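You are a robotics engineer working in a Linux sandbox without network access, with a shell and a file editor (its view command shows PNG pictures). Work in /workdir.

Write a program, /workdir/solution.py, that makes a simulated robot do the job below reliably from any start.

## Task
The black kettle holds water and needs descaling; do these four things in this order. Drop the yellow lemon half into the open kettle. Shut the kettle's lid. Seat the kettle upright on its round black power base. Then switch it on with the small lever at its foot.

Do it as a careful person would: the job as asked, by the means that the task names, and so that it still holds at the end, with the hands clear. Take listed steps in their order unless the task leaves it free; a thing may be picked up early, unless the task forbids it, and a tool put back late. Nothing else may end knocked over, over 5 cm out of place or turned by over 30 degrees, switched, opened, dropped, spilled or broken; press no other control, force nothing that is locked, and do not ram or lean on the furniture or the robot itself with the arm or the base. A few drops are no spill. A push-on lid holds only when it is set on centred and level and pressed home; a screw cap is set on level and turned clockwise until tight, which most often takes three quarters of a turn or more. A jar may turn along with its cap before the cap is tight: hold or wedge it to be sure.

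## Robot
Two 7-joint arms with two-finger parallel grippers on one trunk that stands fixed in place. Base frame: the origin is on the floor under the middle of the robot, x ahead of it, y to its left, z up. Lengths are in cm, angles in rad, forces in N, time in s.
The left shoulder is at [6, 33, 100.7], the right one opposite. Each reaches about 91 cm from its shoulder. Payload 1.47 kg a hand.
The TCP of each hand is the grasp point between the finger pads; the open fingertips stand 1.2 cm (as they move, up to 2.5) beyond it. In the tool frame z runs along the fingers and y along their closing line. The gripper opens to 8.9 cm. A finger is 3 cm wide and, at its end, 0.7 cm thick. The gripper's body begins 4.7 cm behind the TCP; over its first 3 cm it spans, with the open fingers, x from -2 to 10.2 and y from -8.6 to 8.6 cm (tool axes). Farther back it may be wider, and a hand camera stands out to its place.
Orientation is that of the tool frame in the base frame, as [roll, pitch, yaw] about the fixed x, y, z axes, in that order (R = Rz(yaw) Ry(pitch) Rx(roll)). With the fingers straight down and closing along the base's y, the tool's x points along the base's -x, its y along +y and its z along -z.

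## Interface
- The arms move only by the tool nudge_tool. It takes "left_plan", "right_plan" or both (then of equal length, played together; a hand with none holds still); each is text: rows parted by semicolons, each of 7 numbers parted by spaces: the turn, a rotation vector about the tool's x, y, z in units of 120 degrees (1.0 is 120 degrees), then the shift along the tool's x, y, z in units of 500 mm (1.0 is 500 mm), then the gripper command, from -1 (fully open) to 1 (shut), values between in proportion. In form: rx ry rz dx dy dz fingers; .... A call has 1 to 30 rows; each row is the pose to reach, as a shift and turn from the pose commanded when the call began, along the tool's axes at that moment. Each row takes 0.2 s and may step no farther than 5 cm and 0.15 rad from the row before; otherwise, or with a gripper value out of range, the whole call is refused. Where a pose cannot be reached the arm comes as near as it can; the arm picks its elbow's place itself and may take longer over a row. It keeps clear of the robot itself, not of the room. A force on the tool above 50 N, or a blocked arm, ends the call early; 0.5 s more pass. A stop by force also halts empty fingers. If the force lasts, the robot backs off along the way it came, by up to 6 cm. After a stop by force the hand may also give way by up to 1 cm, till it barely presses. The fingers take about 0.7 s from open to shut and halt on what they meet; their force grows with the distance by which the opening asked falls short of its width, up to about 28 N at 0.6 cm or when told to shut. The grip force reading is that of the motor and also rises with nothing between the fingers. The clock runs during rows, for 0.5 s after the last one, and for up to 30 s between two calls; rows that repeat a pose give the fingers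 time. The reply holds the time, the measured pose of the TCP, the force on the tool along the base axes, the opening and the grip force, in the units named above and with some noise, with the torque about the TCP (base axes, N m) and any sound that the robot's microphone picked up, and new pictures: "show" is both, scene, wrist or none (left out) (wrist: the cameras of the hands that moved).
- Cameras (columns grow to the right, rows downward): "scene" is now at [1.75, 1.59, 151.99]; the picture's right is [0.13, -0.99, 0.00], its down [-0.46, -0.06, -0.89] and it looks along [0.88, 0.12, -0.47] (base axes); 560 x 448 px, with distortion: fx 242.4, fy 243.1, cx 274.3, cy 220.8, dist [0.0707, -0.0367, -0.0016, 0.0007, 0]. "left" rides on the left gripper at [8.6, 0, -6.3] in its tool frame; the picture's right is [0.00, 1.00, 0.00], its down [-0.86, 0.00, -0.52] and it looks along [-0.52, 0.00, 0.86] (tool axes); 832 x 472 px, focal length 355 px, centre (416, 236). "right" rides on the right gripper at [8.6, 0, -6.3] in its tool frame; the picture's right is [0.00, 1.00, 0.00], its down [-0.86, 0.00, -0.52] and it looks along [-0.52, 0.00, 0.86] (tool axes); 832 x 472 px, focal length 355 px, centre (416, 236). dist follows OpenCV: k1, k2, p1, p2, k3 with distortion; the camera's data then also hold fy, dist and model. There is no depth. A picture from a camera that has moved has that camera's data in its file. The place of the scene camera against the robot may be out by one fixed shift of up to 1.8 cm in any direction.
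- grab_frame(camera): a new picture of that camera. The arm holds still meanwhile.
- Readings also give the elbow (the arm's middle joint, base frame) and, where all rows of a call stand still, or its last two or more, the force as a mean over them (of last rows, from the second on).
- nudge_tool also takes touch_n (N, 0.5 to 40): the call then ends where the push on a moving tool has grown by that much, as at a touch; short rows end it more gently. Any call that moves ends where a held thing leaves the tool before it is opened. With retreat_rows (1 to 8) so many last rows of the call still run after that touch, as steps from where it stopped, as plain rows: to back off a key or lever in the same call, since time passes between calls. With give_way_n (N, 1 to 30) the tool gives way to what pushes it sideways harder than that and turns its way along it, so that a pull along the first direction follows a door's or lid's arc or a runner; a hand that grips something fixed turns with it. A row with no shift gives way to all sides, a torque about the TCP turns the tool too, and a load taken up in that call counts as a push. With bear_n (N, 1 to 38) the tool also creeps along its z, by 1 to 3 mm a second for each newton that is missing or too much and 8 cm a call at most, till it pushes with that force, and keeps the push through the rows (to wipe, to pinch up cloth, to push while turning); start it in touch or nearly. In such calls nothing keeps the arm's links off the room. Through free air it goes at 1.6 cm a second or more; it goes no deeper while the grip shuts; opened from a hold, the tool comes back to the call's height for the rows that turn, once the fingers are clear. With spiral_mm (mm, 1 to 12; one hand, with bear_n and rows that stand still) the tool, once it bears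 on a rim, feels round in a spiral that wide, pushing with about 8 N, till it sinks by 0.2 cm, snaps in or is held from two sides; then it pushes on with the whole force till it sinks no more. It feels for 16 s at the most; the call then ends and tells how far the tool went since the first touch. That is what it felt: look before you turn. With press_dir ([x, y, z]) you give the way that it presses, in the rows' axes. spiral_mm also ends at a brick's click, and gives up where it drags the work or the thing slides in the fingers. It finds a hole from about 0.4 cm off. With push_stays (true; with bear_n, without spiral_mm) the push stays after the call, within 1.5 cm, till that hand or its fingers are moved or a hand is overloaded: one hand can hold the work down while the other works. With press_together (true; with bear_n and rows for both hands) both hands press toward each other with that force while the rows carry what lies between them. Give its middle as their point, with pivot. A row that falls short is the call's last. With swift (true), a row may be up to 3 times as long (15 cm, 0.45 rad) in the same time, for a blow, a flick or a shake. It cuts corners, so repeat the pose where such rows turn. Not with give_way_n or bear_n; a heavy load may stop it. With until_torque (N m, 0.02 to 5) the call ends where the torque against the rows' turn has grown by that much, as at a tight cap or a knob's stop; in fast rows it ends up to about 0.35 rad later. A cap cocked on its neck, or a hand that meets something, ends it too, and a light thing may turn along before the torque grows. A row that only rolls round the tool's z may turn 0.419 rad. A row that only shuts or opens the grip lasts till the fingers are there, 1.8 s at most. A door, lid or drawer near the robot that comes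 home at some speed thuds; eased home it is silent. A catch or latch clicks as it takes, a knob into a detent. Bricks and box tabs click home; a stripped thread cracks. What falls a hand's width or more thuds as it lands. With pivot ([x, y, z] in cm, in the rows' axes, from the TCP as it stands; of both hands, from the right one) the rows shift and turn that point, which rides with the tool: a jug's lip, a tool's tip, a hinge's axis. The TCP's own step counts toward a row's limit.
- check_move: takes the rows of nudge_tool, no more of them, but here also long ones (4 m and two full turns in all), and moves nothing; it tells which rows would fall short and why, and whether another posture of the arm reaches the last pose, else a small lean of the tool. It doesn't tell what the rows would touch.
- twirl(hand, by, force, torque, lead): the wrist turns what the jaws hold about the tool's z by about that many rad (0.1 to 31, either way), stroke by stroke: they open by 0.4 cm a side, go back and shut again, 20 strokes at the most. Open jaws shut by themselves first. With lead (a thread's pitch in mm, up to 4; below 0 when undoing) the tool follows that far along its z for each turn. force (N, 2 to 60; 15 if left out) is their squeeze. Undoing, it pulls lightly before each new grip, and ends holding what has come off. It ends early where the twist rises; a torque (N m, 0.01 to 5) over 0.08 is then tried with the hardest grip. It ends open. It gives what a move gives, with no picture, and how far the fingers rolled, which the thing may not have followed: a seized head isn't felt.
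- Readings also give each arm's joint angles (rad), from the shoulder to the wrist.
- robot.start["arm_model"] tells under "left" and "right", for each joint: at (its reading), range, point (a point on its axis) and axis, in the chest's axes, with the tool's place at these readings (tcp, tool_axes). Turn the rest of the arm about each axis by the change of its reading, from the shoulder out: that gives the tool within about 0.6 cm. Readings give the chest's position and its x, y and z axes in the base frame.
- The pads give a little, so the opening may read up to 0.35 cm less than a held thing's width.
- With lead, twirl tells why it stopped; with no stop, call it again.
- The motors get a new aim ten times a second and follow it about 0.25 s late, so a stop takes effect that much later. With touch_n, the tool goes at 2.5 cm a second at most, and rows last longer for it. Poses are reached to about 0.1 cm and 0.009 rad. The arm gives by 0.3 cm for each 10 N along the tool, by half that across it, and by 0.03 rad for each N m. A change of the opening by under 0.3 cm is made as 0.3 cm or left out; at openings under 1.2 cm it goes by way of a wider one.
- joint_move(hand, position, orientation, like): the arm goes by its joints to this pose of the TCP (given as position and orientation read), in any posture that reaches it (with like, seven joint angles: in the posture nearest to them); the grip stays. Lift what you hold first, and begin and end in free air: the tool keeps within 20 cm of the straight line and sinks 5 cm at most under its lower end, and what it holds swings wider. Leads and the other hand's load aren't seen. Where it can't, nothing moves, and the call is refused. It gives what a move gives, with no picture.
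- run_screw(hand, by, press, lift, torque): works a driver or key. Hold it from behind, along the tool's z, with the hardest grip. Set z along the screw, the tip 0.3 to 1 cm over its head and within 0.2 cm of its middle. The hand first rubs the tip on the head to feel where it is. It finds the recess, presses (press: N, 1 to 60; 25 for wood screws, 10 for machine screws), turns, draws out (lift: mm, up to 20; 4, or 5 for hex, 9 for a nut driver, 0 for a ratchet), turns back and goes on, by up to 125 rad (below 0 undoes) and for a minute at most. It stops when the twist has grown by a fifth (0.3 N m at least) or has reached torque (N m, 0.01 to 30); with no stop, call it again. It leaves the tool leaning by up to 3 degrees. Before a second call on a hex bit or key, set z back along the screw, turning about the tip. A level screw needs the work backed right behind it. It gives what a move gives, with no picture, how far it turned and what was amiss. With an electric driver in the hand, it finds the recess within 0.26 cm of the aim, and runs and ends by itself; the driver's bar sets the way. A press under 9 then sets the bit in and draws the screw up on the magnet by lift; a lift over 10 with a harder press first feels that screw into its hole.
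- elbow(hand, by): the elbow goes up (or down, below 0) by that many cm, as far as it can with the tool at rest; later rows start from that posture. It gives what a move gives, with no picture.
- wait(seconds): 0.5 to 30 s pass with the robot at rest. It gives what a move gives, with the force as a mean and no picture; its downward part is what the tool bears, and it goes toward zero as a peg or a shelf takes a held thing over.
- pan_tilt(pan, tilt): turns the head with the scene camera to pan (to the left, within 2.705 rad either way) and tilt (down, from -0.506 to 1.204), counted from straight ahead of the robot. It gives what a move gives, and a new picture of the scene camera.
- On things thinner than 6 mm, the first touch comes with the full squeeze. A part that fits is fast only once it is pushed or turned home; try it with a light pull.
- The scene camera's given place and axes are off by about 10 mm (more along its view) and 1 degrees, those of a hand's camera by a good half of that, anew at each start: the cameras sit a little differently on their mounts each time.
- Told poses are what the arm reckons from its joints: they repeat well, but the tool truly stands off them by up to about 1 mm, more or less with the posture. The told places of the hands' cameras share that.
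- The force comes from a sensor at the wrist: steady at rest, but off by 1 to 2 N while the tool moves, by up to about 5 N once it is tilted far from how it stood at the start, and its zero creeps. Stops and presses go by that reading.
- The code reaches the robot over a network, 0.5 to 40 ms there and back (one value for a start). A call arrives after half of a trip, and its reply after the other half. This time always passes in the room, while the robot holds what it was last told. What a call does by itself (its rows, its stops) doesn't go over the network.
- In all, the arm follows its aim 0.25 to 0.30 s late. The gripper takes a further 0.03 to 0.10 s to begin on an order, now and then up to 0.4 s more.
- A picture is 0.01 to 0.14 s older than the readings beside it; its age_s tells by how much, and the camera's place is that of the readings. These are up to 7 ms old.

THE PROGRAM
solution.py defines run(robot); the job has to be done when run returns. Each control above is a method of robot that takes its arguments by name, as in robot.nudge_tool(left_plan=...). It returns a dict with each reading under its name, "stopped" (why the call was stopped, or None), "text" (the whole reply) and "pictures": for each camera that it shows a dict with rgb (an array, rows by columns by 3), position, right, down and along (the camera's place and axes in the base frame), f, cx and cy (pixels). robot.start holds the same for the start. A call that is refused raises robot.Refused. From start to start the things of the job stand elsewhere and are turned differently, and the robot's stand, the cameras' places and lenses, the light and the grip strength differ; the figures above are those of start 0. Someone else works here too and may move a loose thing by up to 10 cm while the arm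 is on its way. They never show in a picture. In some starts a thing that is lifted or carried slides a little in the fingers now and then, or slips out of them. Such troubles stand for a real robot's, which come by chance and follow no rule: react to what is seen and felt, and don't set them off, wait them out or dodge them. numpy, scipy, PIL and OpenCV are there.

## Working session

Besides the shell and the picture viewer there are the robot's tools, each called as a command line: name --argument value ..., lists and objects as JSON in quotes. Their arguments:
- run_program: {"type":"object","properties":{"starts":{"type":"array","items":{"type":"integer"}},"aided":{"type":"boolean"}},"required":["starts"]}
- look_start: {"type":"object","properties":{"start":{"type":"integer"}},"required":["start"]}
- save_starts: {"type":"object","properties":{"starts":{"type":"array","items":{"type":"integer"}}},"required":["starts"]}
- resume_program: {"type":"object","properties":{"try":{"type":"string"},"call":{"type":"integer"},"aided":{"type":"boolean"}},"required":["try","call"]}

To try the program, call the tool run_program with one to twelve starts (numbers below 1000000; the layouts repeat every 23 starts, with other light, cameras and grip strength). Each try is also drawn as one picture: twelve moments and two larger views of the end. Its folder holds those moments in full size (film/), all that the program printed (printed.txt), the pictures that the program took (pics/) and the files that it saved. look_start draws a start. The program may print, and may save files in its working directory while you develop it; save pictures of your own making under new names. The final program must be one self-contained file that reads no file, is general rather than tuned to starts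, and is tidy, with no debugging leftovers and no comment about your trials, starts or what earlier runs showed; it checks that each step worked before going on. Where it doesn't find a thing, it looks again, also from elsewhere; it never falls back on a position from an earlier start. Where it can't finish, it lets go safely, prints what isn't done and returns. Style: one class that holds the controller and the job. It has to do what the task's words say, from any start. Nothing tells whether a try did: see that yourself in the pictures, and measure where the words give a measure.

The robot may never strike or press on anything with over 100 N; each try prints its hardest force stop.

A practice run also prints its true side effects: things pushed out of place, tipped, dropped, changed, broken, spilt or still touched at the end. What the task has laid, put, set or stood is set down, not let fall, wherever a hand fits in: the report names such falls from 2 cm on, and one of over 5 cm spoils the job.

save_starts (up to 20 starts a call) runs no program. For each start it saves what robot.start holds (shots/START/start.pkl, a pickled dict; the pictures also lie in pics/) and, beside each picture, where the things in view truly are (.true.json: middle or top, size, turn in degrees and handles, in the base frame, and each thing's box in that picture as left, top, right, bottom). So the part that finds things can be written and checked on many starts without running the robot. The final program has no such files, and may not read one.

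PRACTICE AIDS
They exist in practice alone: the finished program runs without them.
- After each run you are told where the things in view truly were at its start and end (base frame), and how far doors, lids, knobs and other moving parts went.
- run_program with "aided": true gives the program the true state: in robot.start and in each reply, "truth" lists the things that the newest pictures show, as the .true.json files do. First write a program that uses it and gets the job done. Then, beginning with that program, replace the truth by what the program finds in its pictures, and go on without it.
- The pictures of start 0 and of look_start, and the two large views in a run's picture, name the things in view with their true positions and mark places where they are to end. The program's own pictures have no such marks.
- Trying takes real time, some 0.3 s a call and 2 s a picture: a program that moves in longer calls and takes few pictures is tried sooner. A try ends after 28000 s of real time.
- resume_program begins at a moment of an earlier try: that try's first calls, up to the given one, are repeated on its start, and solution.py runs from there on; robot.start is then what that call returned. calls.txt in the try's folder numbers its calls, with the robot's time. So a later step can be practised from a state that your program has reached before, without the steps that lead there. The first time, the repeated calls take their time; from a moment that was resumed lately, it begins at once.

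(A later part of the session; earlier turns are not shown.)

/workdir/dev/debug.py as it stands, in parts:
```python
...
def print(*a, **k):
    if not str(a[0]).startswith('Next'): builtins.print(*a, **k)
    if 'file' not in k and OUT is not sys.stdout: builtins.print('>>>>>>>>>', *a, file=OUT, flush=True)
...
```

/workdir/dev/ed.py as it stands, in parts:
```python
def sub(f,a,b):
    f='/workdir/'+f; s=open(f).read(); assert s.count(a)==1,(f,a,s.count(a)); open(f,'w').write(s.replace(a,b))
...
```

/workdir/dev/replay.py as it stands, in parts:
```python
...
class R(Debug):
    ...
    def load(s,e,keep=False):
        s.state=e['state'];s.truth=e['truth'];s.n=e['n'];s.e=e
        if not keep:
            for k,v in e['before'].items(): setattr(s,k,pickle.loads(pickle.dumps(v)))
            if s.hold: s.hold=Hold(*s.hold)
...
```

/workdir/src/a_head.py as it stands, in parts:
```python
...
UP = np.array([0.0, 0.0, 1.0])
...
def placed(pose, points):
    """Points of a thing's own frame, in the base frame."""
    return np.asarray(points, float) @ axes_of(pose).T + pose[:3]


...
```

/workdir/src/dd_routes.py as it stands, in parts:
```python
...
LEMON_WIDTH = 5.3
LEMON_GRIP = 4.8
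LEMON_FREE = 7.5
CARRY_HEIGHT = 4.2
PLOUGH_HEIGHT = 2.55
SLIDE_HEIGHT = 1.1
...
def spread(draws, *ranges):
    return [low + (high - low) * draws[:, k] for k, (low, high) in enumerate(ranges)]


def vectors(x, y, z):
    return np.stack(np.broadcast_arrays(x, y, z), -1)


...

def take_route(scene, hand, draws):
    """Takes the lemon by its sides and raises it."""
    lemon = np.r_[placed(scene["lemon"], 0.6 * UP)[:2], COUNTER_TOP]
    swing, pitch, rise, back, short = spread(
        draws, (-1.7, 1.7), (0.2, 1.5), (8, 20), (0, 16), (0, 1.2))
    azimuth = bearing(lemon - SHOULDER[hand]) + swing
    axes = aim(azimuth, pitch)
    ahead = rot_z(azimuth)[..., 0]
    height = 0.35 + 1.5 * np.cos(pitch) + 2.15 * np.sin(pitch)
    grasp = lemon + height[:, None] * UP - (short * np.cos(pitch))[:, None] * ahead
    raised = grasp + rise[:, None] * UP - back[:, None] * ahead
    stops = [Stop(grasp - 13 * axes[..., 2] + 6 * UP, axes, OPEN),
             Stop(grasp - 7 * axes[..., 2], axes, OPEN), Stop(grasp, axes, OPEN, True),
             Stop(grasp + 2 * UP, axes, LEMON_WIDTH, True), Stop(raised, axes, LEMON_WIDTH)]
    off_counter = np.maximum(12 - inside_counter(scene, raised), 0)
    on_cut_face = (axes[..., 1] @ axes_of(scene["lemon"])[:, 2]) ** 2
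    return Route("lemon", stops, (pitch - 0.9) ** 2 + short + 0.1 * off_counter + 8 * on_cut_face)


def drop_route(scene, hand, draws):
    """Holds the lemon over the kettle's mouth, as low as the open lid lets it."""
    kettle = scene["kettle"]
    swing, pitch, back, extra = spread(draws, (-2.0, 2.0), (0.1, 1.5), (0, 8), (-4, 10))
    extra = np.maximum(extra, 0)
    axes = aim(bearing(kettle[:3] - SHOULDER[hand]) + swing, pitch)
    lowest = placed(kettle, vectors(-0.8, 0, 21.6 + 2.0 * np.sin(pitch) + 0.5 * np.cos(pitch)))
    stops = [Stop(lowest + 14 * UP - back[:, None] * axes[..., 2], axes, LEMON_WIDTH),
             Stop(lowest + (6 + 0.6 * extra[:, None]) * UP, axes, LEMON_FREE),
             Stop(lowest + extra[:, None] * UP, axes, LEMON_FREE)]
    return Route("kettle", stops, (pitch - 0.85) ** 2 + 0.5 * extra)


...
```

```bash
cd /workdir && cat src/e_job_see.py src/f_job_plan.py
```

```text
    # ---------------------------------------------------------------- seeing

    def snap(self, camera):
        """A new picture, with a mask of where the robot itself is in it."""
        view = prepared(self.call("grab_frame", camera=camera)["pictures"][camera])
        view["mount"] = 6 * CAMERAS.index(camera) + np.arange(6)
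        view["robot"] = np.zeros(view["black"].shape, np.float32)
        circle = lathe([(1.0, 0.0)], count=12)[:, :2]
        for hand in HANDS:
            for *centre, radius in arm_balls(hand, self.joints(hand), self.gap(hand)):
                ray = np.array(centre) - view["position"]
                if ray @ view["axes"][:, 2] > radius + 1:
                    side = unit(np.cross(ray, view["axes"][:, 1]))
                    rim = centre + (1.1 * radius + 0.4) * circle @ [side, unit(np.cross(ray, side))]
                    paint(view["robot"], self.pixels(view, rim))
        return view

    def pixels(self, view, points):
        return project(view, self.mounts[view["mount"]], points)

    def parts(self, name):
        return KETTLE_PARTS[self.lid] if name == "kettle" else PARTS[name]

    def hidden(self, view, name):
        """Where the robot or another black thing hides a thing or blends with it."""
        mask = view["robot"].copy()
        for other in ("kettle", "base"):
            if other != name and other in self.poses and (other, name) != ("base", "lemon"):
                for part in self.parts(other):
                    paint(mask, self.pixels(view, placed(self.poses[other], part)))
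        return mask

    def sweep(self, name, views):
        """The places on the counter where a thing's bulk stands out most from what is round it."""
        foot, head, height = BULK[name]
        places = np.stack(np.meshgrid(np.arange(25, 130, 1.25), np.arange(-55, 75, 1.25),
                                      [COUNTER_TOP]), -1)
        near = np.linspace(-1.3, 1.3, 7)
        up = np.linspace(0.1, 0.9, 1 + int(height / 4))
        angles = np.r_[near, near + np.pi, 0 * up + np.pi / 2, 0 * up - np.pi / 2]
        shares = np.r_[0 * near, 0 * near + 1, up, up]
        score = 0
        for view in views:
            toward = view["position"] - places
            around = np.arctan2(toward[..., 1], toward[..., 0]) + angles
            outward = np.stack([np.cos(around), np.sin(around), 0 * around], -1)
            rim = (places + outward * (foot + (head - foot) * shares)[:, None]
                   + (height * shares)[:, None] * UP)
            inner, outer = (self.pixels(view, rim + outward * way) for way in (-1.3, 1.5))
            image, hidden = view[COLOUR[name]], self.hidden(view, name)
            clear = sample(hidden, inner, 1.0) + sample(hidden, outer, 1.0) == 0
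            contrast = np.tanh((sample(image, inner) - sample(image, outer)) / 0.3)
            score = score + (clear * contrast).sum(-1) / (clear.sum(-1) + 0.3 * len(angles))
        peaks = (score == ndimage.maximum_filter(score, 7)) & (score > 0.45)
        return [np.r_[place, 0, 0, 0] for place in places[peaks, 0][np.argsort(-score[peaks])[:3]]]

    def headings(self, pose, views):
        """The two turns of a kettle at this place that suit the pictures best."""
        yaws = np.linspace(-np.pi, np.pi, 24, endpoint=False)
        score = np.zeros(len(yaws))
        for view in views:
            hidden = self.hidden(view, "kettle")
            for k, yaw in enumerate(yaws):
                turned = np.r_[pose[:3], yaw, 0, 0]
                points, normals = outline(view, self.mounts[view["mount"]], turned,
                                          self.parts("kettle"), hidden)
                if len(points) > 10:
                    reach = 2.2 * pixels_per_cm(view, pose[:3])
                    pixels = self.pixels(view, placed(turned, points))
                    score[k] += best_shift(view["black"], pixels, normals, reach)[1]
        score *= (score >= np.roll(score, 1)) & (score >= np.roll(score, -1))
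        return [np.r_[pose[:3], yaw, 0, 0] for yaw in yaws[np.argsort(-score)[:2]]]

    def fit(self, name, masks, pose, play):
        """Draws a thing's outline onto the edges of all views, and the cameras' mounts with it."""
        parts, colour = self.parts(name), "pale yellow" if play is TUMBLED else COLOUR[name]
        start = np.r_[self.mounts, pose]
        guess = start.copy()
        prior = block_diag(self.mount_trust, np.linalg.inv(play @ play.T))
        for search, reach in ((3.0, 4), (1.2, 4), (0, 5), (0, 4), (0, 3), (0, 2)):
            trust, pull, votes = prior.copy(), prior @ (start - guess), []
            for view, hidden in zip(self.views, masks):
                own = np.r_[view["mount"], -6:0]
                points, normals = outline(view, guess[own[:6]], guess[-6:], parts, hidden)
                if len(points) < 8:
                    continue

                def shown(values):
                    return project(view, values[:6], placed(values[6:], points))

                image, pixels = view[colour], shown(guess[own])
                scale = min(pixels_per_cm(view, placed(guess[-6:], points.mean(0))), 10.0)
                shift = np.zeros(2)
                if search:
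                    shift = best_shift(image, pixels, normals, search * scale)[0]
                offsets, sure = nearest_edges(image, pixels + shift, normals, reach)
                noise = max(0.7, 0.1 * scale)
                sure = sure / (1 + (offsets / (2 * noise)) ** 4)
                votes.append(sure)
                weights = 0.2 * sure * sure.mean() ** 2 / noise ** 2
                slope = (slopes(shown, guess[own]) * normals[..., None]).sum(1)
                trust[np.ix_(own, own)] += slope.T @ (slope * weights[:, None])
                pull[own] += slope.T @ (weights * (offsets + normals @ shift))
            guess += np.linalg.solve(trust, pull)
        supports = sorted((sure.sum() / (len(sure) + 4) for sure in votes), reverse=True) + [0, 0]
        trust = np.linalg.inv(np.linalg.inv(trust)[:-6, :-6])
        return Fit(guess[-6:], 0.7 * supports[0] + 0.3 * supports[1], trust - self.mount_trust,
                   trust @ guess[:-6] - self.mount_trust @ self.mounts)

    def adopt(self, sight, trust, pull):
        """Keeps what a sight tells of the cameras' mounts, in place of an earlier one like it."""
        self.sights[sight] = trust, pull
        trusts, pulls = zip(*self.sights.values())
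        self.mount_trust = MOUNT_TRUST + sum(trusts)
        self.mounts = np.linalg.solve(self.mount_trust, sum(pulls))

    def calibrate(self, hand, view):
        """Places a hand's camera by the clearest sight of its own open fingertips."""
        point, axes = self.tool(hand)
        score, offset = camera_offset(view, point, axes)
        if score > self.fingers_seen[hand]:
            self.fingers_seen[hand] = score
            slope = np.zeros((3, len(self.mounts)))
            tip = (point - view["position"]) @ view["axes"]
            slope[:, view["mount"]] = np.c_[np.eye(3), np.cross(np.eye(3), tip).T]
            weighted = slope.T / (np.array([0.07, 0.07, 0.15]) * (1 if score > 0.53 else 3)) ** 2
            self.adopt(hand, weighted @ slope, weighted @ offset)

    def guesses(self, name):
        """Poses to begin a fit from, when a thing is not where it was last seen."""
        views = self.views
        if name == "counter":
            own = np.array([FITTINGS[mark][:2] + (0,) for mark in ("sponge", "bottle")])
            poses = []
            for sponge, bottle in product(self.sweep("sponge", views), self.sweep("bottle", views)):
                if abs(np.linalg.norm(bottle - sponge) - np.linalg.norm(own[1] - own[0])) < 5:
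                    yaw = bearing(bottle - sponge) - bearing(own[1] - own[0])
                    corner = (sponge + bottle)[:3] / 2 - rot_z(yaw) @ own.mean(0)
                    poses.append(np.r_[corner, yaw, 0, 0])
            return poses
        places = self.sweep(name, views)
        if name == "kettle":
            return [pose for place in places[:2] for pose in self.headings(place, views)]
        if name == "lemon" and self.lemon_way:
            return places + [on_rind(place, yaw) for place in places[:2] for yaw in YAWS[::3]]
        return places

    def find(self, name):
        """Updates a thing's pose from the last pictures; tells whether they show it."""
        last, held, fits = self.poses.get(name), name == "kettle" and self.hold, []
        # A carried kettle hides much of the base, whose earlier place is then the better guess.
        screened = name == "base" and self.hold
        if screened and self.apart("kettle", "base") < 14:
            return False
        fit = partial(self.fit, name, [self.hidden(view, name) for view in self.views])
        if held:
            fits.append(fit(last, pinched(last[:3] - self.tool(self.hold.hand)[0])))
        elif name == "kettle" and self.apart("kettle", "base") < ON_BASE:
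            fits.append(fit(last, ADRIFT))
        elif name == "lemon" and last is not None:
            fits.append(fit(last, leeway(last)))
        elif last is not None:
            fits.append(fit(last * [1, 1, 0, 1, 0, 0] + ON_COUNTER, STANDING))
        if not fits or fits[0].support < PLAIN and not held:
            fits += [fit(pose, leeway(pose)) for pose in self.guesses(name)]

        def merit(each):
            return each.support + 0.08 * (last is not None and not differ(name, each.pose, last))

        best = max(fits, key=merit, default=None)
        if not best or merit(best) < SEEN[name]:
            return False
        if screened and best.support < PLAIN and not differ(name, best.pose, last):
            return True
        self.poses[name] = best.pose
        vantage = np.round([view["position"] / 6 for view in self.views]).astype(int).tobytes()
        self.adopt((name, vantage), TELLING[name] * best.trust, TELLING[name] * best.pull)
        return True

    def apart(self, one, other):
        if one in self.poses and other in self.poses:
            return np.linalg.norm(self.poses[one][:2] - self.poses[other][:2])
        return np.inf

    def lid_standing(self):
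        """How well the last pictures show an open lid above the kettle, from 0 to 1."""
        pose, votes = self.poses["kettle"], [np.zeros(5)]
        for view in self.views:
            points, normals = outline(view, self.mounts[view["mount"]], pose, KETTLE_PARTS["open"],
                                      view["robot"])
            high = points[:, 2] > 23.5
            pixels = self.pixels(view, placed(pose, points[high]))
            votes.append(nearest_edges(view["black"], pixels, normals[high], 2)[1])
        return np.concatenate(votes).mean()

    def look(self, *names):
        """Takes a picture with each camera and places the things anew; returns those not seen."""
        self.views = [self.snap(camera) for camera in CAMERAS]
        for hand, view in zip(HANDS, self.views[1:]):
            if self.gap(hand) > OPEN - 0.15 and self.fingers_seen[hand] < 0.62:
                self.calibrate(hand, view)
        if self.hold:
            self.follow_hand()
        known = set(self.poses)
        wanted = [name for name in SEEN if name in names or name in known - {"counter"}]
        # A thing seen for the first time corrects the cameras' mounts, so all are fitted again.
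        for _ in range(2):
            missing = [name for name in wanted if not self.find(name) and name in names]
            if set(self.poses) == known:
                break
        if self.hold:
            self.note_hold(self.hold.hand)
        return missing

    def note_hold(self, hand):
        """Notes how the kettle sits in a hand."""
        (point, axes), kettle = self.tool(hand), self.poses["kettle"]
        self.hold = Hold(hand, (kettle[:3] - point) @ axes, axes.T @ axes_of(kettle))

    def follow_hand(self):
        point, axes = self.tool(self.hold.hand)
        self.poses["kettle"] = pose_of(point + axes @ self.hold.offset, axes @ self.hold.axes)

    def survey(self, *names):
        """Looks with the arms out of the way, from several places if need be; tells what lacks."""
        for posture, pan in VANTAGES:
            for hand in HANDS:
                self.travel(hand, posture)
                if hand != self.lemon_hand():
                    self.grip(hand, OPEN)
            self.call("pan_tilt", pan=pan, tilt=0.65)
            missing = self.look(*names)
            if "kettle" in names and "kettle" not in missing:
                self.lid = "open" if self.lid_standing() > 0.35 else "shut"
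            names = missing
            if not names:
                break
        return names

    def lemon_shows_inside(self):
        """Whether the last pictures show a yellow spot through the kettle's mouth."""
        mouth = placed(self.poses["kettle"], lathe([(5.0, 19.3)]))
        for view in self.views:
            mask = np.zeros_like(view["robot"])
            paint(mask, self.pixels(view, mouth))
            blur = 0.4 * pixels_per_cm(view, self.poses["kettle"][:3])
            red, green, blue = cv2.GaussianBlur(np.float32(view["rgb"]), (0, 0), blur)[mask > 0].T
            yellow = (np.minimum(red, green) - blue) / (red + green + blue + 8)
            if len(yellow) > 50 and yellow.max() - np.median(yellow) > 0.12:
                return True
        return False

    def lamp_glow(self):
        """By how much the lever's brightest spot outshines a ring round it in the last pictures."""
        steps = np.linspace(-0.9, 0.9, 13)
        spots = placed(self.poses["kettle"], box(steps, steps, [-0.4, -0.9]) + LEVER)
        rings = spots[:, None] + lathe([(0.95, 0)], count=10)
        glow = 0.0
        for view in self.views:
            blue = cv2.GaussianBlur(view["rgb"][..., 2].astype(np.float32), (0, 0), 0.7)
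            around = np.sort(sample(blue, self.pixels(view, rings), 255.0))[:, -3]
            glow = max(glow, (sample(blue, self.pixels(view, spots)) - around).max())
        return glow

    # ---------------------------------------------------------------- planning

    def rooms(self, hand, balls, frames, other_joints=REST):
        """Each ball's distance to each thing, to the counter top and to the rest of the robot."""
        other = arm_balls(OTHER[hand], other_joints, OPEN)[1::2]
        robot = TRUNK + [(x, y, r + 2, z - r - 2, z + r + 2) for x, y, z, r in other]
        rooms = {"robot": clear_of(balls, robot),
                 "top": balls[..., 2] - balls[..., 3] - COUNTER_TOP}
        if not {"kettle", "counter"} <= set(self.poses):
            rooms["unseen"] = clear_of(balls, [UNSEEN])
        for name, (origin, axes) in frames.items():
            own = sized((balls[..., :3] - origin[..., None, :]) @ axes, balls[..., 3:])
            rooms[name] = clear_of(own, POSTS.get(name) or KETTLE_POSTS + LID_POSTS[self.lid])
        return rooms

    def hand_cost(self, hand, route, scene):
        """Rates the variants of a route by what the hand and its load meet on the way."""
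        points, axes, gaps, touch, marks = steps_of(route.stops)
        frames = frames_of(scene)
        cost = route.cost + 2 * shortfall(-stretch(hand, points, axes).max(1), -64.3, -52)
        if route.path:
            held = np.clip(np.arange(len(gaps)), marks[2], marks[-3])
            turn = axes[:, held] @ np.swapaxes(axes[:, marks[2], None], 2, 3)
            offset = frames["kettle"][0] - points[:, marks[2], None]
            origin = points[:, held] + (turn @ offset[..., None])[..., 0]
            frames["kettle"] = origin, turn @ frames["kettle"][1]
            lifted = (each[:, marks[3]:marks[-4] + 1] for each in frames["kettle"])
            cost = cost + self.load_cost(hand, scene, *lifted)
        for name, room in self.rooms(hand, hand_balls(points, axes, gaps), frames).items():
            if name in ("top", route.thing):
                room[:, touch, :10] = 99
            cost = cost + 2 * shortfall(room.min((1, 2)), 0.2, 2.5)
        return cost, points, axes, frames

    def load_cost(self, hand, scene, origins, axes):
        """Rates the way of a carried kettle; it may stay as close to things as it begins."""
        centres = origins[..., None, :] + KETTLE_BALLS[:, :3] @ np.swapaxes(axes, -1, -2)
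        others = frames_of({name: pose for name, pose in scene.items() if name != "kettle"})
        rooms = self.rooms(hand, sized(centres, KETTLE_BALLS[:, 3:]), others)
        cost = 0.3 * np.maximum(6 - inside_counter(scene, origins).min(1), 0)
        for name in set(rooms) - {"top"}:
            room = rooms[name].min(2)
            cost = cost + 2 * shortfall(room.min(1) + np.maximum(0.8 - room[:, 0], 0), 0.2, 1.4)
        return cost

    def arm_cost(self, hand, joints, points, axes, frames):
        """Rates postures to begin routes from by how the arm fares along them."""
        path, miss = [joints], 0
        for k in range(1, points.shape[1]):
            joints, off = track(hand, joints, points[:, k], axes[:, k])
            path.append(joints)
            miss = np.maximum(miss, off)
        path = np.stack(path, 1)
        cost = (shortfall(np.minimum(path - LOWEST, HIGHEST - path).min((1, 2)), 0.12, 0.5)
                + shortfall(path[..., 3].min(1), 0.6, 1.3)
                + shortfall(path[..., 1].min(1), -0.95, -0.6)
                + shortfall(-np.abs(np.diff(path, axis=1)).max((1, 2)), -0.55, -0.2)
                + shortfall(-miss, -0.2, -0.1) + 0.12 * np.linalg.norm(path[:, 0] - REST, axis=1))
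        balls = arm_balls(hand, path, OPEN)[..., :len(ARM_BALLS), :]
        for room in self.rooms(hand, balls, frames).values():
            cost = cost + 2 * shortfall(room.min((1, 2)), 1.0, 5.0)
        return cost

    def plan(self, builder, hand):
        """The best variant of a route for a hand; it cannot be done if its cost is FORBIDDEN."""
        best = Plan(np.inf, hand, builder, None, None)
        draws = self.random.random((500, CHOICES))
        for scatter in (0.15, 0.08, 0.04, 0.02, 0.0):
            route = builder(self.poses, hand, draws)
            cost, points, axes, frames = self.hand_cost(hand, route, self.poses)
            order = np.argsort(cost + 8 * scatter * self.random.random(len(cost)))[:20]
            starts = [(k, joints) for k in order if cost[k] < FORBIDDEN
                      for joints in self.openings(hand, points[k, 0], axes[k, 0])]
            if starts:
                own, joints = map(np.array, zip(*starts))
                if route.path:
                    frames["kettle"] = [each[own] for each in frames["kettle"]]
                total = cost[own] + self.arm_cost(hand, joints, points[own], axes[own], frames)
                first = total.argmin()
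                if total[first] < best.cost:
                    best = Plan(total[first], hand, builder, draws[own[first], None], joints[first])
                order = list(dict.fromkeys(own[np.argsort(total)]))
            parents = draws[self.random.choice(order[:6], 160)]
            draws = np.clip(parents + self.random.normal(0, scatter, parents.shape), 0, 1)
            if best.cost >= FORBIDDEN:
                draws = np.vstack([draws, self.random.random((300, CHOICES))])
        return best

    def openings(self, hand, point, axes):
        """A few postures that reach a gate with the elbow up and not leaning far back."""
        found = postures(hand, point, axes)
        found = found[(found[:, 1] > -0.8) & (found[:, 1] < 1.75) & (np.abs(found[:, 0]) < 2.2)]
        return self.random.permutation(found)[:16]

    def best_plan(self, *builders):
        return min((self.plan(builder, hand) for builder in builders for hand in HANDS),
                   key=lambda plan: plan.cost)

    def seating_plan(self, heading=None):
        """The best way to seat the kettle, with regard to the press on its lever that follows."""
        costs, draws = [], self.random.random((80, CHOICES))
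        seat = self.poses["base"][:3] + SEAT_HEIGHT * UP
        for yaw in YAWS:
            scene = dict(self.poses, kettle=np.r_[seat, yaw, 0, 0])
            costs.append(min(self.hand_cost(hand, lever_route(scene, hand, draws), scene)[0].min()
                             for hand in HANDS))
        costs = np.where(np.array(costs) < FORBIDDEN, costs, 10 * FORBIDDEN)
        return self.best_plan(partial(seat_route, costs, heading))

    def legs(self, hand, goal):
        """Postures a short leg apart on the clearest of many ways to a goal, each by one corner."""
        start, other = self.joints(hand), self.joints(OTHER[hand])
        middle = (start + goal) / 2
        reach, rise = self.random.random((2, 200, 1))
        detours = rise * (RAISED - middle) + self.random.normal(0, 0.4, (200, 7))
        corners = np.clip(middle + reach ** 2 * detours, LOWEST + 0.2, HIGHEST - 0.2)
        corners[:, [1, 3]] = np.maximum(corners[:, [1, 3]], [-0.7, 0.7])
        shares = np.linspace(0, 1, 13)[:, None]
        ways = np.concatenate([start + shares * (corners[:, None] - start),
                               corners[:, None] + shares[1:] * (goal - corners[:, None])], 1)
        balls = arm_balls(hand, ways, self.gap(hand))
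        rooms = self.rooms(hand, balls, frames_of(self.poses), other)
        room = np.min([each.min(2) for each in rooms.values()], 0)
        cost = (np.linalg.norm(np.diff(ways, axis=1), axis=2).sum(1)
                + 8 * (np.maximum(1 - room / 7, 0) ** 2).mean(1)
                + 20 * np.maximum(2 - room.min(1), 0))
        if hand == self.lemon_hand():
            inside = inside_counter(self.poses, balls[..., len(ARM_BALLS), :3])
            cost += 0.2 * np.maximum(3 - inside, 0).mean(1)
        best = cost.argmin()
        if room[best].min() < min(room[best, 0], 1.0) - 0.5:
            return []
        legs = []
        for a, b in ((start, corners[best]), (corners[best], goal)):
            count = math.ceil(np.abs(b - a).max() / 0.65 + 1e-6)
            legs += [a + (b - a) * k / count for k in range(1, count + 1)]
        return legs
```

```bash
cd /workdir && cat src/g_job_steps.py
```

```text
    # ---------------------------------------------------------------- the job

    def route(self, plan):
        """A plan's route, for the things as they were last seen."""
        return plan.builder(self.poses, plan.hand, plan.draw)

    def stops(self, plan):
        return [(plan.hand, stop.point[0], stop.axes[0]) for stop in self.route(plan).stops]

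    def approach(self, plan):
        """Brings the hand to a route's entry, watching the things; returns the route's stops."""
        if plan.cost >= FORBIDDEN:
            raise Setback("no hand finds a route")
        hand, route, before = plan.hand, self.route(plan), dict(self.poses)
        self.travel(OTHER[hand], REST)
        self.travel(hand, plan.joints)
        if hand != self.lemon_hand():
            self.grip(hand, route.stops[1].gap)
        for k in (0, 1):
            self.way_out = self.stops(plan)[:k]
            self.move(*self.stops(plan)[k])
            if self.look(route.thing):
                raise Setback(f"the {route.thing} is lost from sight")
            for name, pose in before.items():
                if differ(name, self.poses[name], pose):
                    raise Setback(f"the {name} has been moved")
        stops = self.stops(plan)
        self.move(*stops[1])
        self.way_out = [stops[1], stops[0]]
        return stops

    def back_out(self):
        while self.way_out:
            self.move(*self.way_out.pop(0))

    def short_of(self, hand, point, axes):
        return np.linalg.norm(self.remaining(hand, point, axes)[1])

    def take_lemon(self):
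        plans = [(self.plan(take_route, hand), self.plan(drop_route, hand)) for hand in HANDS]
        take, drop = min(plans, key=lambda pair: pair[0].cost + pair[1].cost)
        if max(take.cost, drop.cost) >= FORBIDDEN:
            self.rearrange()
            return
        stops = self.approach(take)
        self.feel(*stops[2], force=6)
        self.grip(take.hand, LEMON_GRIP)
        self.lemon_way = take.joints, stops
        if not self.lemon_hand():
            self.grip(take.hand, OPEN)
            raise Setback("the fingers missed the lemon")
        del self.poses["lemon"]
        self.fell_over_mouth = False
        self.way_out = stops[3:]
        self.back_out()

    def put_back_lemon(self):
        joints, stops = self.lemon_way
        self.travel(self.lemon_hand(), joints)
        self.way_out = [stops[1], stops[0]]
        self.move(*stops[1])
        self.feel(*stops[2], force=4)
        self.grip(stops[2][0], OPEN)

    def release_lemon(self, hand):
        plan = self.plan(drop_route, hand)
        if plan.cost >= FORBIDDEN:
            self.put_back_lemon()
            raise Setback(f"the {hand} hand does not reach the kettle's mouth")
        try:
            self.feel(*self.approach(plan)[2], force=5)
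            if self.look("kettle") or self.short_of(*self.stops(plan)[2]) > 1.2:
                raise Setback("the lemon is not over the kettle's mouth")
            self.grip(hand, LEMON_FREE)
        finally:
            off_middle = np.linalg.norm(self.tool(hand)[0][:2] - self.poses["kettle"][:2])
            self.fell_over_mouth = not self.lemon_hand() and off_middle < 8
        self.call("wait", seconds=1.0)
        self.look()
        self.lemon_inside = self.lemon_shows_inside()

    def drop_lemon(self):
        if self.lid != "open":
            raise Setback("the lid is not open")
        if not self.lemon_hand():
            if self.find("lemon") or not self.survey("lemon"):
                self.take_lemon()
            elif self.fell_over_mouth:
                self.lemon_inside = True
            else:
                raise Setback("the lemon is not to be seen")
        if self.lemon_hand():
            self.release_lemon(self.lemon_hand())

    def borne(self):
        """How much of the held kettle's weight the hand bears."""
        return self.unloaded - self.force(self.hold.hand)[2]

    def bring(self, origin, yaw, pace):
        """Moves the held kettle to a place, upright; stops if it meets something or slips."""
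        axes = rot_z(yaw) @ self.hold.axes.T
        force = 7.5 + np.clip(KETTLE_WEIGHT - self.borne(), 0, KETTLE_WEIGHT)
        self.move(self.hold.hand, origin - axes @ self.hold.offset, axes, pace, touch_n=force)
        self.follow_hand()

    def hover(self, origin, yaw, pace):
        """Brings the held kettle to a place and makes up for what it has sagged in the fingers."""
        for _ in range(3):
            self.bring(origin, yaw, pace)
            self.look()
            kettle = self.poses["kettle"]
            if abs(kettle[2] - origin[2]) + 8 * np.hypot(*kettle[4:]) < 0.7:
                break
        if origin[2] > COUNTER_TOP + 3 and self.borne() < KETTLE_WEIGHT - 3:
            raise Setback("the kettle has slipped in the fingers")

    def take_kettle(self, plan):
        hand, grasp = plan.hand, self.approach(plan)[2]
        opening = self.asked[hand]
        self.feel(*grasp, force=6)
        if self.short_of(*grasp) > 0.8:
            raise Setback("the fingers ran into the kettle")
        self.unloaded = self.force(hand)[2]
        self.grip(hand, 0.0)
        if not max(opening - 3.6, 0.2) < self.gap(hand) < opening - 1.5:
            self.grip(hand, opening)
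            raise Setback("the fingers missed their hold on the kettle")
        self.note_hold(hand)

    def carry(self, plan):
        """Takes the kettle along a planned route and lets go of it at the end."""
        self.take_kettle(plan)
        first, before = self.hold, dict(self.poses)
        path = [(origin[0], yaw[0]) for origin, yaw in self.route(plan).path]
        lifted = path[0]
        try:
            for k in range(len(path) - 1):
                self.hover(*path[k], pace=1.5 if k else 0.8)
                if np.linalg.norm(self.hold.offset - first.offset) > 4:
                    raise Setback("the kettle hangs askew in the fingers")
                scene = dict(self.poses, kettle=before["kettle"])
                route = plan.builder(scene, plan.hand, plan.draw)
                path = [(origin[0], yaw[0]) for origin, yaw in route.path]
                if (differ("base", scene["base"], before["base"])
                        and self.hand_cost(plan.hand, route, scene)[0] >= FORBIDDEN):
                    raise Setback("the base has been moved")
            (above, _), (goal, yaw) = path[-2:]
            self.bring(goal + min(above[2] - goal[2], 1.3) * UP, yaw, pace=0.8)
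        except Setback:
            self.take_back(*lifted, goal=path[-1][0])
            raise
        finally:
            self.set_down(plan)

    def take_back(self, origin, yaw, goal):
        """Returns a kettle whose way was cut short, so that it is not left on the base's edge."""
        for _ in range(3):
            self.look()
            kettle = self.poses["kettle"]
            at_an_end = min(np.linalg.norm(kettle[:2] - end[:2]) for end in (origin, goal)) < 1.2
            if at_an_end or self.gap(self.hold.hand) < 0.2:
                return
            with suppress(Setback):
                self.hover(np.r_[kettle[:2], origin[2]], kettle[3], pace=0.8)
                self.bring(origin, yaw, pace=1.5)

    def set_down(self, plan):
        """Lowers the held kettle until the hand no longer bears it, and opens the fingers."""
        hand = plan.hand
        point, axes = self.tool(hand)
        if self.borne() > 6:
            self.feel(hand, point - 5 * UP, axes, force=self.borne() - 4, pace=0.15)
        for _ in range(8):
            if self.borne() > 2.5:
                self.rows(hand, np.zeros((2, 3)), np.tile(-0.2 * UP @ axes, (2, 1)))
        self.follow_hand()
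        self.hold = None
        self.grip(hand, self.route(plan).stops[2].gap)
        self.way_out = self.stops(plan)[2::-1]

    def rearrange(self):
        """Moves the kettle on the counter so that the hands get at it better."""
        self.shifts += 1
        if self.shifts > 7:
            raise Setback("no place for the kettle helps the hands")
        holds = (handle_hold, rim_hold) if self.lid == "open" else (handle_hold,)
        self.carry(self.best_plan(*(partial(shift_route, hold) for hold in holds)))

    def shut_lid(self):
        # Only an open kettle can be taken by its rim, so it is put to rights first.
        plan = self.best_plan(lid_route)
        if max(plan.cost, self.seating_plan().cost) >= (7 if self.shifts < 3 else FORBIDDEN):
            self.rearrange()
            return
        stops = self.approach(plan)
        self.feel(*stops[2], force=8)
        self.way_out, self.lid = stops[3:], "shut"
        self.back_out()

    def seated(self):
        return self.apart("kettle", "base") < 1.1 and np.hypot(*self.poses["kettle"][4:]) < 0.04

    def seat_kettle(self):
        self.switched_on, heading = False, None
        if self.apart("kettle", "base") < ON_BASE:
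            plug = placed(self.poses["counter"], FITTINGS["plug"][:2] + (0,))
            heading = bearing(plug - self.poses["base"][:3]) + next(self.slants)
        plan = self.seating_plan(heading)
        if plan.cost < FORBIDDEN:
            self.carry(plan)
        else:
            self.rearrange()

    def switch_on(self):
        plan = self.best_plan(lever_route)
        if plan.cost >= FORBIDDEN:
            self.seat_kettle()
            return
        hand, point, axes = self.approach(plan)[2]
        self.sounds = ""
        self.feel(hand, point - 0.8 * UP, axes, force=5, pace=0.2)
        self.back_out()
        self.look()
        self.switched_on = self.lamp_glow() > 90 or "click" in self.sounds

    def undone(self):
        """The steps that are still to do, in their order, by what was last seen and heard."""
        steps = [("drop the lemon into the kettle", self.drop_lemon, self.lemon_inside),
                 ("shut the lid", self.shut_lid, self.lid == "shut"),
                 ("seat the kettle on its base", self.seat_kettle, self.seated()),
                 ("switch the kettle on", self.switch_on, self.switched_on)]
        return [(words, step) for words, step, done in steps if not done]

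    def retire(self):
        """Lets go of what is still held and takes the arms away."""
        try:
            self.back_out()
            if self.lemon_hand():
                self.put_back_lemon()
                self.back_out()
            for hand in HANDS:
                self.travel(hand, REST)
        except Setback as setback:
            print(f"Setback: {setback}.")

    def run(self):
        """Takes stock and does the first step that is not done, until none is left."""
        for _ in range(20):
            try:
                self.back_out()
                missing = self.survey("kettle", "base", *{"counter"} - set(self.poses))
                if missing:
                    raise Setback(f"the {missing[0]} is not to be seen")
                if not self.undone():
                    print("Done.")
                    return
                words, step = self.undone()[0]
                print(f"Next: {words}.")
                step()
            except (Setback, ValueError) as setback:
                print(f"Setback: {setback}.")
        self.retire()
        print("Not done:", "; ".join(words for words, _ in self.undone()))


def run(robot):
    Descaler(robot).run()
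```

```bash
cd /workdir && cat dev/ed.py dev/debug.py dev/faults.py dev/replay.py dev/q8.py dev/q1.py; ls runs | tail -30
```

```text
def sub(f,a,b):
    f='/workdir/'+f; s=open(f).read(); assert s.count(a)==1,(f,a,s.count(a)); open(f,'w').write(s.replace(a,b))
def cut(f,a,b,new):
    f='/workdir/'+f; s=open(f).read(); i=s.index(a); j=s.index(b,i) if b else len(s); open(f,'w').write(s[:i]+new+s[j:])
A,B,C,D,R,K,S,P,G=('src/'+f+'.py' for f in 'a_head b_arm c_things d_see dd_routes e0_job_core e_job_see f_job_plan g_job_steps'.split())


import pickle, time
np.set_printoptions(precision=2, suppress=True, linewidth=170)
import sys, builtins
OUT = sys.stdout
def print(*a, **k):
    if not str(a[0]).startswith('Next'): builtins.print(*a, **k)
    if 'file' not in k and OUT is not sys.stdout: builtins.print('>>>>>>>>>', *a, file=OUT, flush=True)
class Debug(Descaler):
    truth = None
    def __init__(s, robot):
        super().__init__(robot); s.truth = {}; s.log = []; s.calls = []; s.n = 0; s.t0=time.process_time()
    def say(s, *a): print('%3d %5.0f' % (s.n, s.state['clock']), *a, file=OUT, flush=True)
    def call(s, control, **k):
        s.n += 1
        try: r = super().call(control, **k)
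        except Setback as e: s.say('REFUSED', str(e)[:150]); raise
        for t in r.get('truth') or []: s.truth.setdefault(t['name'], {}).update(t)
        for l in r['text'].splitlines():
            if l.startswith('heard'): s.say(l)
        s.calls.append((s.n, control, {a: b for a, b in k.items() if 'plan' not in a}, {a: b for a, b in s.state.items() if a not in ('pictures', 'arm_model')}))
        if r['stopped']: s.say('STOP', r['stopped'][:90], s.state['left_ft_force'], s.state['right_ft_force'])
        return r
    def true(s, n):
        T = s.truth
        if n == 'kettle' and n in T:
            k = T[n]; y = math.radians(k['yaw']); return np.array([k['centre'][0]-3.17*math.cos(y), k['centre'][1]-3.17*math.sin(y), k['centre'][2]-9.8, y, 0, 0])
        if n == 'base' and 'kettle base' in T: b = T['kettle base']; return np.array([*(b.get('top') or b['centre'])[:2], 91, 0, 0, 0])
        if n == 'lemon' and 'lemon half' in T: b = T['lemon half']; return np.array([*b['centre'][:2], b['foot_top_z'][0], 0, 0, 0])
    def fit(s, *a):
        f = super().fit(*a); s.sup.append(round(float(f.support), 2)); return f
    sup = []
    def look(s, *names):
        before = dict(poses={k: v.copy() for k, v in s.poses.items()}, mounts=s.mounts.copy(), mount_trust=s.mount_trust.copy(), lid=s.lid, hold=s.hold and tuple(s.hold))
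        s.line = ''; r = super().look(*names); s.say('look', s.line)
        s.log.append(dict(n=s.n, names=names, before=before, truth=pickle.loads(pickle.dumps(s.truth)), state={k: v for k, v in s.state.items() if k not in ('pictures', 'text', 'arm_model')},
                          pics=[{k: v for k, v in w.items() if k not in ('black', 'yellow', 'green', 'red', 'robot')} for w in s.views]))
        return r
    line = ''
    def find(s, n):
        s.sup = []; ok = super().find(n); s.line += f' {n[0].upper()}' + '/'.join('%d' % (100*v) for v in s.sup[:1] + sorted(s.sup[1:])[-1:])
        if not ok: s.line += 'MISS'
        elif s.true(n) is not None:
            d = s.poses[n] - s.true(n)
            if n == 'lemon': d[:3] = placed(s.poses[n], 2.05 * UP) - s.true(n)[:3]; s.line += 'T%d/%d' % (np.degrees(np.hypot(*s.poses[n][4:])), s.truth['lemon half'].get('tilt', -1))
            s.line += '(%.1f %.1f' % (d[0], d[1])
            if n == 'kettle': s.line += ' z%.1f y%.0f t%.1f/%d' % (d[2], np.degrees(wrap(d[3])), np.degrees(np.hypot(*s.poses[n][4:])), s.truth[n]['tilt'])
            s.line += ')'
        else: s.line += str(s.poses[n][:4])
        return ok
    def approach(s, plan):
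        b = plan.builder; name = b.__name__ if hasattr(b, '__name__') else b.func.__name__ + getattr(b.args[0], '__name__', '') + str(b.args[1:])
        s.say('== approach', name, plan.hand, '%.1f' % plan.cost, plan.draw[0, :6] if plan.draw is not None else '')
        return super().approach(plan)
    def grip(s, hand, gap):
        a = s.asked[hand]; super().grip(hand, gap)
        if gap < a and s.gap(hand) > gap + .1: s.say('grip', gap, s.gap(hand), s.state[hand + '_ft_force'], s.state[hand + '_moment'])
    def lid_standing(s):
        v = super().lid_standing(); s.say('lid %.2f' % v); return v
    def lemon_shows_inside(s):
        v = super().lemon_shows_inside(); s.say('inside', v); return v
    def lamp_glow(s):
        v = super().lamp_glow(); s.say('lamp %.0f' % v); return v
    def run(s):
        try: super().run()
        finally:
            s.say('end cpu %.0f' % (time.process_time()-s.t0)); pickle.dump(s.log, open('log.pkl', 'wb')); pickle.dump(s.calls, open('calls.pkl', 'wb'))
def run(robot):
    global OUT; OUT = open('trace.txt', 'w')
    Debug(robot).run()


# development only: provoke the recovery paths by letting the kettle slide in mid move
class Faulty(Debug):
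    count = 0
    def rows(s, hand, turns, shifts, **options):
        if s.hold and s.lid == 'shut' and len(turns) > 5 and np.linalg.norm(shifts[-1]) > 6 and np.linalg.norm((s.poses['kettle'][:3] + s.tool(hand)[1] @ shifts[-1] - s.poses['base'][:3])[:2]) < 11:
            s.count += 1
            if s.count == 1:
                fingers = np.ones(len(turns)); k = s.luck.integers(2, max(3, len(turns) * 2 // 3)); n = s.luck.integers(3, 6)
                fingers[k:min(k + n, len(turns) - 1)] = 1 - 2 * s.luck.uniform(5.5, 6.8) / OPEN
                s.say('#### fault', fingers)
                table = np.c_[turns / (2 * np.pi / 3), shifts / 50, fingers]
                text = "; ".join(" ".join(f"{value:.5f}" for value in row) for row in table)
                return s.call("nudge_tool", **{hand + "_plan": text}, **options)["stopped"]
        return super().rows(hand, turns, shifts, **options)
    def retire(s): raise SystemExit
    def survey(s, *names):
        missing = super().survey(*names)
        if 'kettle' in missing: raise SystemExit
        return missing
def run(robot):
    global OUT; OUT = open('trace.txt', 'w')
    job = Faulty(robot); job.luck = np.random.default_rng(int(1000 * abs(robot.start['left_position'][2])))
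    try: job.run()
    except SystemExit: pass
exec(open('/workdir/dev/lib.py').read())
exec(''.join(open(f'/workdir/src/{f}.py').read() for f in('e0_job_core','e_job_see','f_job_plan','g_job_steps')))
exec(open('/workdir/dev/debug.py').read())
class R(Debug):
    def __init__(s):
        class Rb: start={}
        Descaler.__init__(s,Rb);s.log=[];s.n=0;s.truth={}
    def load(s,e,keep=False):
        s.state=e['state'];s.truth=e['truth'];s.n=e['n'];s.e=e
        if not keep:
            for k,v in e['before'].items(): setattr(s,k,pickle.loads(pickle.dumps(v)))
            if s.hold: s.hold=Hold(*s.hold)
    def call(s,c,camera): return {'pictures':{camera:s.e['pics'][CAMERAS.index(camera)]}}
    def draw(s,names=('kettle','base','lemon'),gamma=.6):
        out=[]
        for v in s.views:
            im=cv2.resize((255*(v['rgb']/255.)**gamma).astype('uint8'),None,fx=2,fy=2,interpolation=cv2.INTER_CUBIC)
            for n,c in zip(('kettle','base','lemon'),((0,255,0),(255,0,0),(0,0,255))):
                if n in s.poses and n in names:
                    P,_=outline(v,s.mounts[v['mount']],s.poses[n],s.parts(n),s.hidden(v,n))
                    for p in s.pixels(v,placed(s.poses[n],P)): cv2.circle(im,(int(2*p[0]+.5),int(2*p[1]+.5)),1,c,-1)
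            c=np.clip(s.pixels(v,s.poses['kettle'][:3]+8*UP)*2,300,[im.shape[1]-300,im.shape[0]-300]).astype(int)
            out.append(im[c[1]-300:c[1]+300,c[0]-300:c[0]+300])
        return np.hstack(out)
def logs(run): return pickle.load(open(f'/workdir/runs/{run}/log.pkl','rb'))
# usage: q8.py run thing n n ...: overlays round a thing
exec(open('/workdir/dev/replay.py').read())
L=logs(sys.argv[1]); name=sys.argv[2]; outs=[]
for n in map(int,sys.argv[3:]):
    e=[x for x in L if x['n']==n][0]
    r=R(); r.load(e); r.look(*e['names']); print(r.mounts.reshape(3,6)*[1,1,1,57,57,57]); row=[]
    c3=r.poses[name][:3]+UP*(12 if name=='kettle' else 2); hw={'kettle':20,'lemon':7,'base':13}[name]
    for k,v in enumerate(r.views):
        c=r.pixels(v,c3); w=hw*pixels_per_cm(v,c3); S=220
        M=np.array([[S/w,0,S-c[0]*S/w],[0,S/w,S-c[1]*S/w]])
        o=cv2.warpAffine((255*(v['rgb']/255.)**.5).astype('uint8'),M,(2*S,2*S),flags=cv2.INTER_CUBIC)
        for nm,col in zip(('kettle','base','lemon'),((0,255,0),(255,0,0),(0,0,255))):
            if nm in r.poses:
                P,_=outline(v,r.mounts[v['mount']],r.poses[nm],r.parts(nm),r.hidden(v,nm))
                for p in r.pixels(v,placed(r.poses[nm],P)): cv2.circle(o,tuple(np.round(M@np.r_[p,1]).astype(int).tolist()),1,col,-1)
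        cv2.putText(o,f'{n} {CAMERAS[k]}',(5,20),0,.6,(255,255,0),1); row.append(o)
    outs.append(np.hstack(row))
sv('/tmp/o.png',np.vstack(outs))
import pickle,sys,numpy as np
np.set_printoptions(precision=2, suppress=True, linewidth=190)
d=sys.argv[1]; lo,hi=int(sys.argv[2]),int(sys.argv[3]); h=sys.argv[4]
calls=pickle.load(open(f'runs/{d}/calls.pkl','rb')); log=pickle.load(open(f'runs/{d}/log.pkl','rb'))
L={e['n']:e for e in log}
for n,c,k,s in calls:
    if lo<=n<=hi:
        t={x['name']:x for x in s.get('truth') or []}
        kk=t.get('kettle',{}); b=t.get('kettle base',{})
        print(n,c,{a:b for a,b in k.items() if a in('touch_n','camera')},np.array(s[h+'_position']),np.array(s[h+'_orientation']),'F',s[h+'_ft_force'],'M',s[h+'_moment'],'K',kk.get('centre'),kk.get('yaw'),kk.get('tilt'),'B',b.get('top') or b.get('centre'))
        if n in L: print('    before',{a:b for a,b in L[n]['before']['poses'].items() if a in('kettle','base')})
020_start54
020_start55
021_start55
022_start47
022_start53
022_start56
022_start57
022_start71
022_start72
022_start73
022_start74
023_start74
024_start71
025_start0
025_start1
025_start2
025_start4
025_start5
026_start46
026_start47
026_start50
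026_start54
026_start55
026_start71
026_start75
026_start76
027_start55
028_start55
029_start55
030_start55
```

```bash
cd /workdir && cat > /tmp/e.py <<'EOF'
exec(open('/workdir/dev/ed.py').read())
sub(R,"LEMON_GRIP = 4.8\n","LEMON_GRIP = 3.7\n")
sub(R,"CARRY_HEIGHT = 4.2\n","""# The spot of the pads, in the tool's frame, that takes the lemon: 0.75 inside their lowest corner.
LEMON_SPOT = np.array([-0.75, 0.0, 1.4])
CARRY_HEIGHT = 4.2
""")
sub(R,"""    swing, pitch, rise, back, short = spread(
        draws, (-1.7, 1.7), (0.2, 1.5), (8, 20), (0, 16), (0, 1.2))
""","""    swing, pitch, rise, back = spread(draws, (-1.7, 1.7), (0.2, 1.5), (8, 20), (0, 16))
""")
sub(R,"""    height = 0.35 + 1.5 * np.cos(pitch) + 2.15 * np.sin(pitch)
    grasp = lemon + height[:, None] * UP - (short * np.cos(pitch))[:, None] * ahead
""","""    height = 0.15 + 0.75 * (np.cos(pitch) + np.sin(pitch))
    grasp = lemon + height[:, None] * UP - axes @ LEMON_SPOT
""")
sub(R,"(pitch - 0.9) ** 2 + short + 0.1","(pitch - 0.9) ** 2 + 0.1")
sub(R,"""    lowest = placed(kettle, vectors(-0.8, 0, 21.6 + 2.0 * np.sin(pitch) + 0.5 * np.cos(pitch)))
""","""    lowest = placed(kettle, [-0.8, 0, 21.8]) - axes @ LEMON_SPOT
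""")
sub(R,"""def take_route(scene, hand, draws):
    \"\"\"Takes the lemon by its sides and raises it.\"\"\"""","""def take_route(scene, hand, draws):
    \"\"\"Takes the lemon as low as the counter allows, where its sides are upright, and raises it.\"\"\"""")
EOF
python3 /tmp/e.py
cat > dev/q20.py <<'EOF'
import pickle,sys,glob,numpy as np
np.set_printoptions(precision=2, suppress=True, linewidth=190)
for d in sorted(glob.glob('runs/019_*')+glob.glob('runs/026_*')):
    calls=pickle.load(open(f'{d}/calls.pkl','rb'))
    seq=[]
    def flush():
        if len(seq)>2:
            goal=seq[-1][1]
            reps=[(n,np.abs(j-l).max()) for n,l,j,t in seq if np.abs(l-goal).max()<1e-6]
            if len(reps)>1: print(d[5:],len(seq),'%.0fs'%(seq[-1][3]-seq[0][3]),[(n,round(float(x),2)) for n,x in reps],seq[-1][2]-goal)
        seq.clear()
    last=None
    for n,c,k,s in calls:
        if c!='joint_move' or k['hand']!=last: flush()
        if c=='joint_move':
            last=k['hand']; seq.append((n,np.array(k['like']),np.array(s[last+'_joint angles']),s['clock']))
    flush()
EOF
python3 dev/q20.py
```

```text
019_start24 14 15s [(31, 0.41), (33, 0.41), (35, 0.41), (37, 0.41), (39, 0.4), (41, 0.4)] [-0.4  -0.    0.4   0.   -0.01 -0.    0.  ]
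019_start29 12 14s [(64, 0.44), (71, 0.46)] [-0.07 -0.24 -0.13 -0.01  0.46  0.02 -0.28]
019_start34 16 17s [(36, 0.26), (38, 0.26), (40, 0.26), (42, 0.26), (44, 0.26), (46, 0.26)] [ 0.24  0.   -0.26 -0.    0.02  0.01 -0.01]
019_start48 12 12s [(27, 0.24), (29, 0.24), (31, 0.25), (33, 0.25), (35, 0.25), (37, 0.25)] [ 0.25  0.01 -0.23  0.   -0.02 -0.01  0.01]
026_start54 12 12s [(27, 0.27), (29, 0.27), (31, 0.27), (33, 0.27), (35, 0.27), (37, 0.27)] [ 0.27  0.   -0.26  0.   -0.01 -0.01  0.  ]
```

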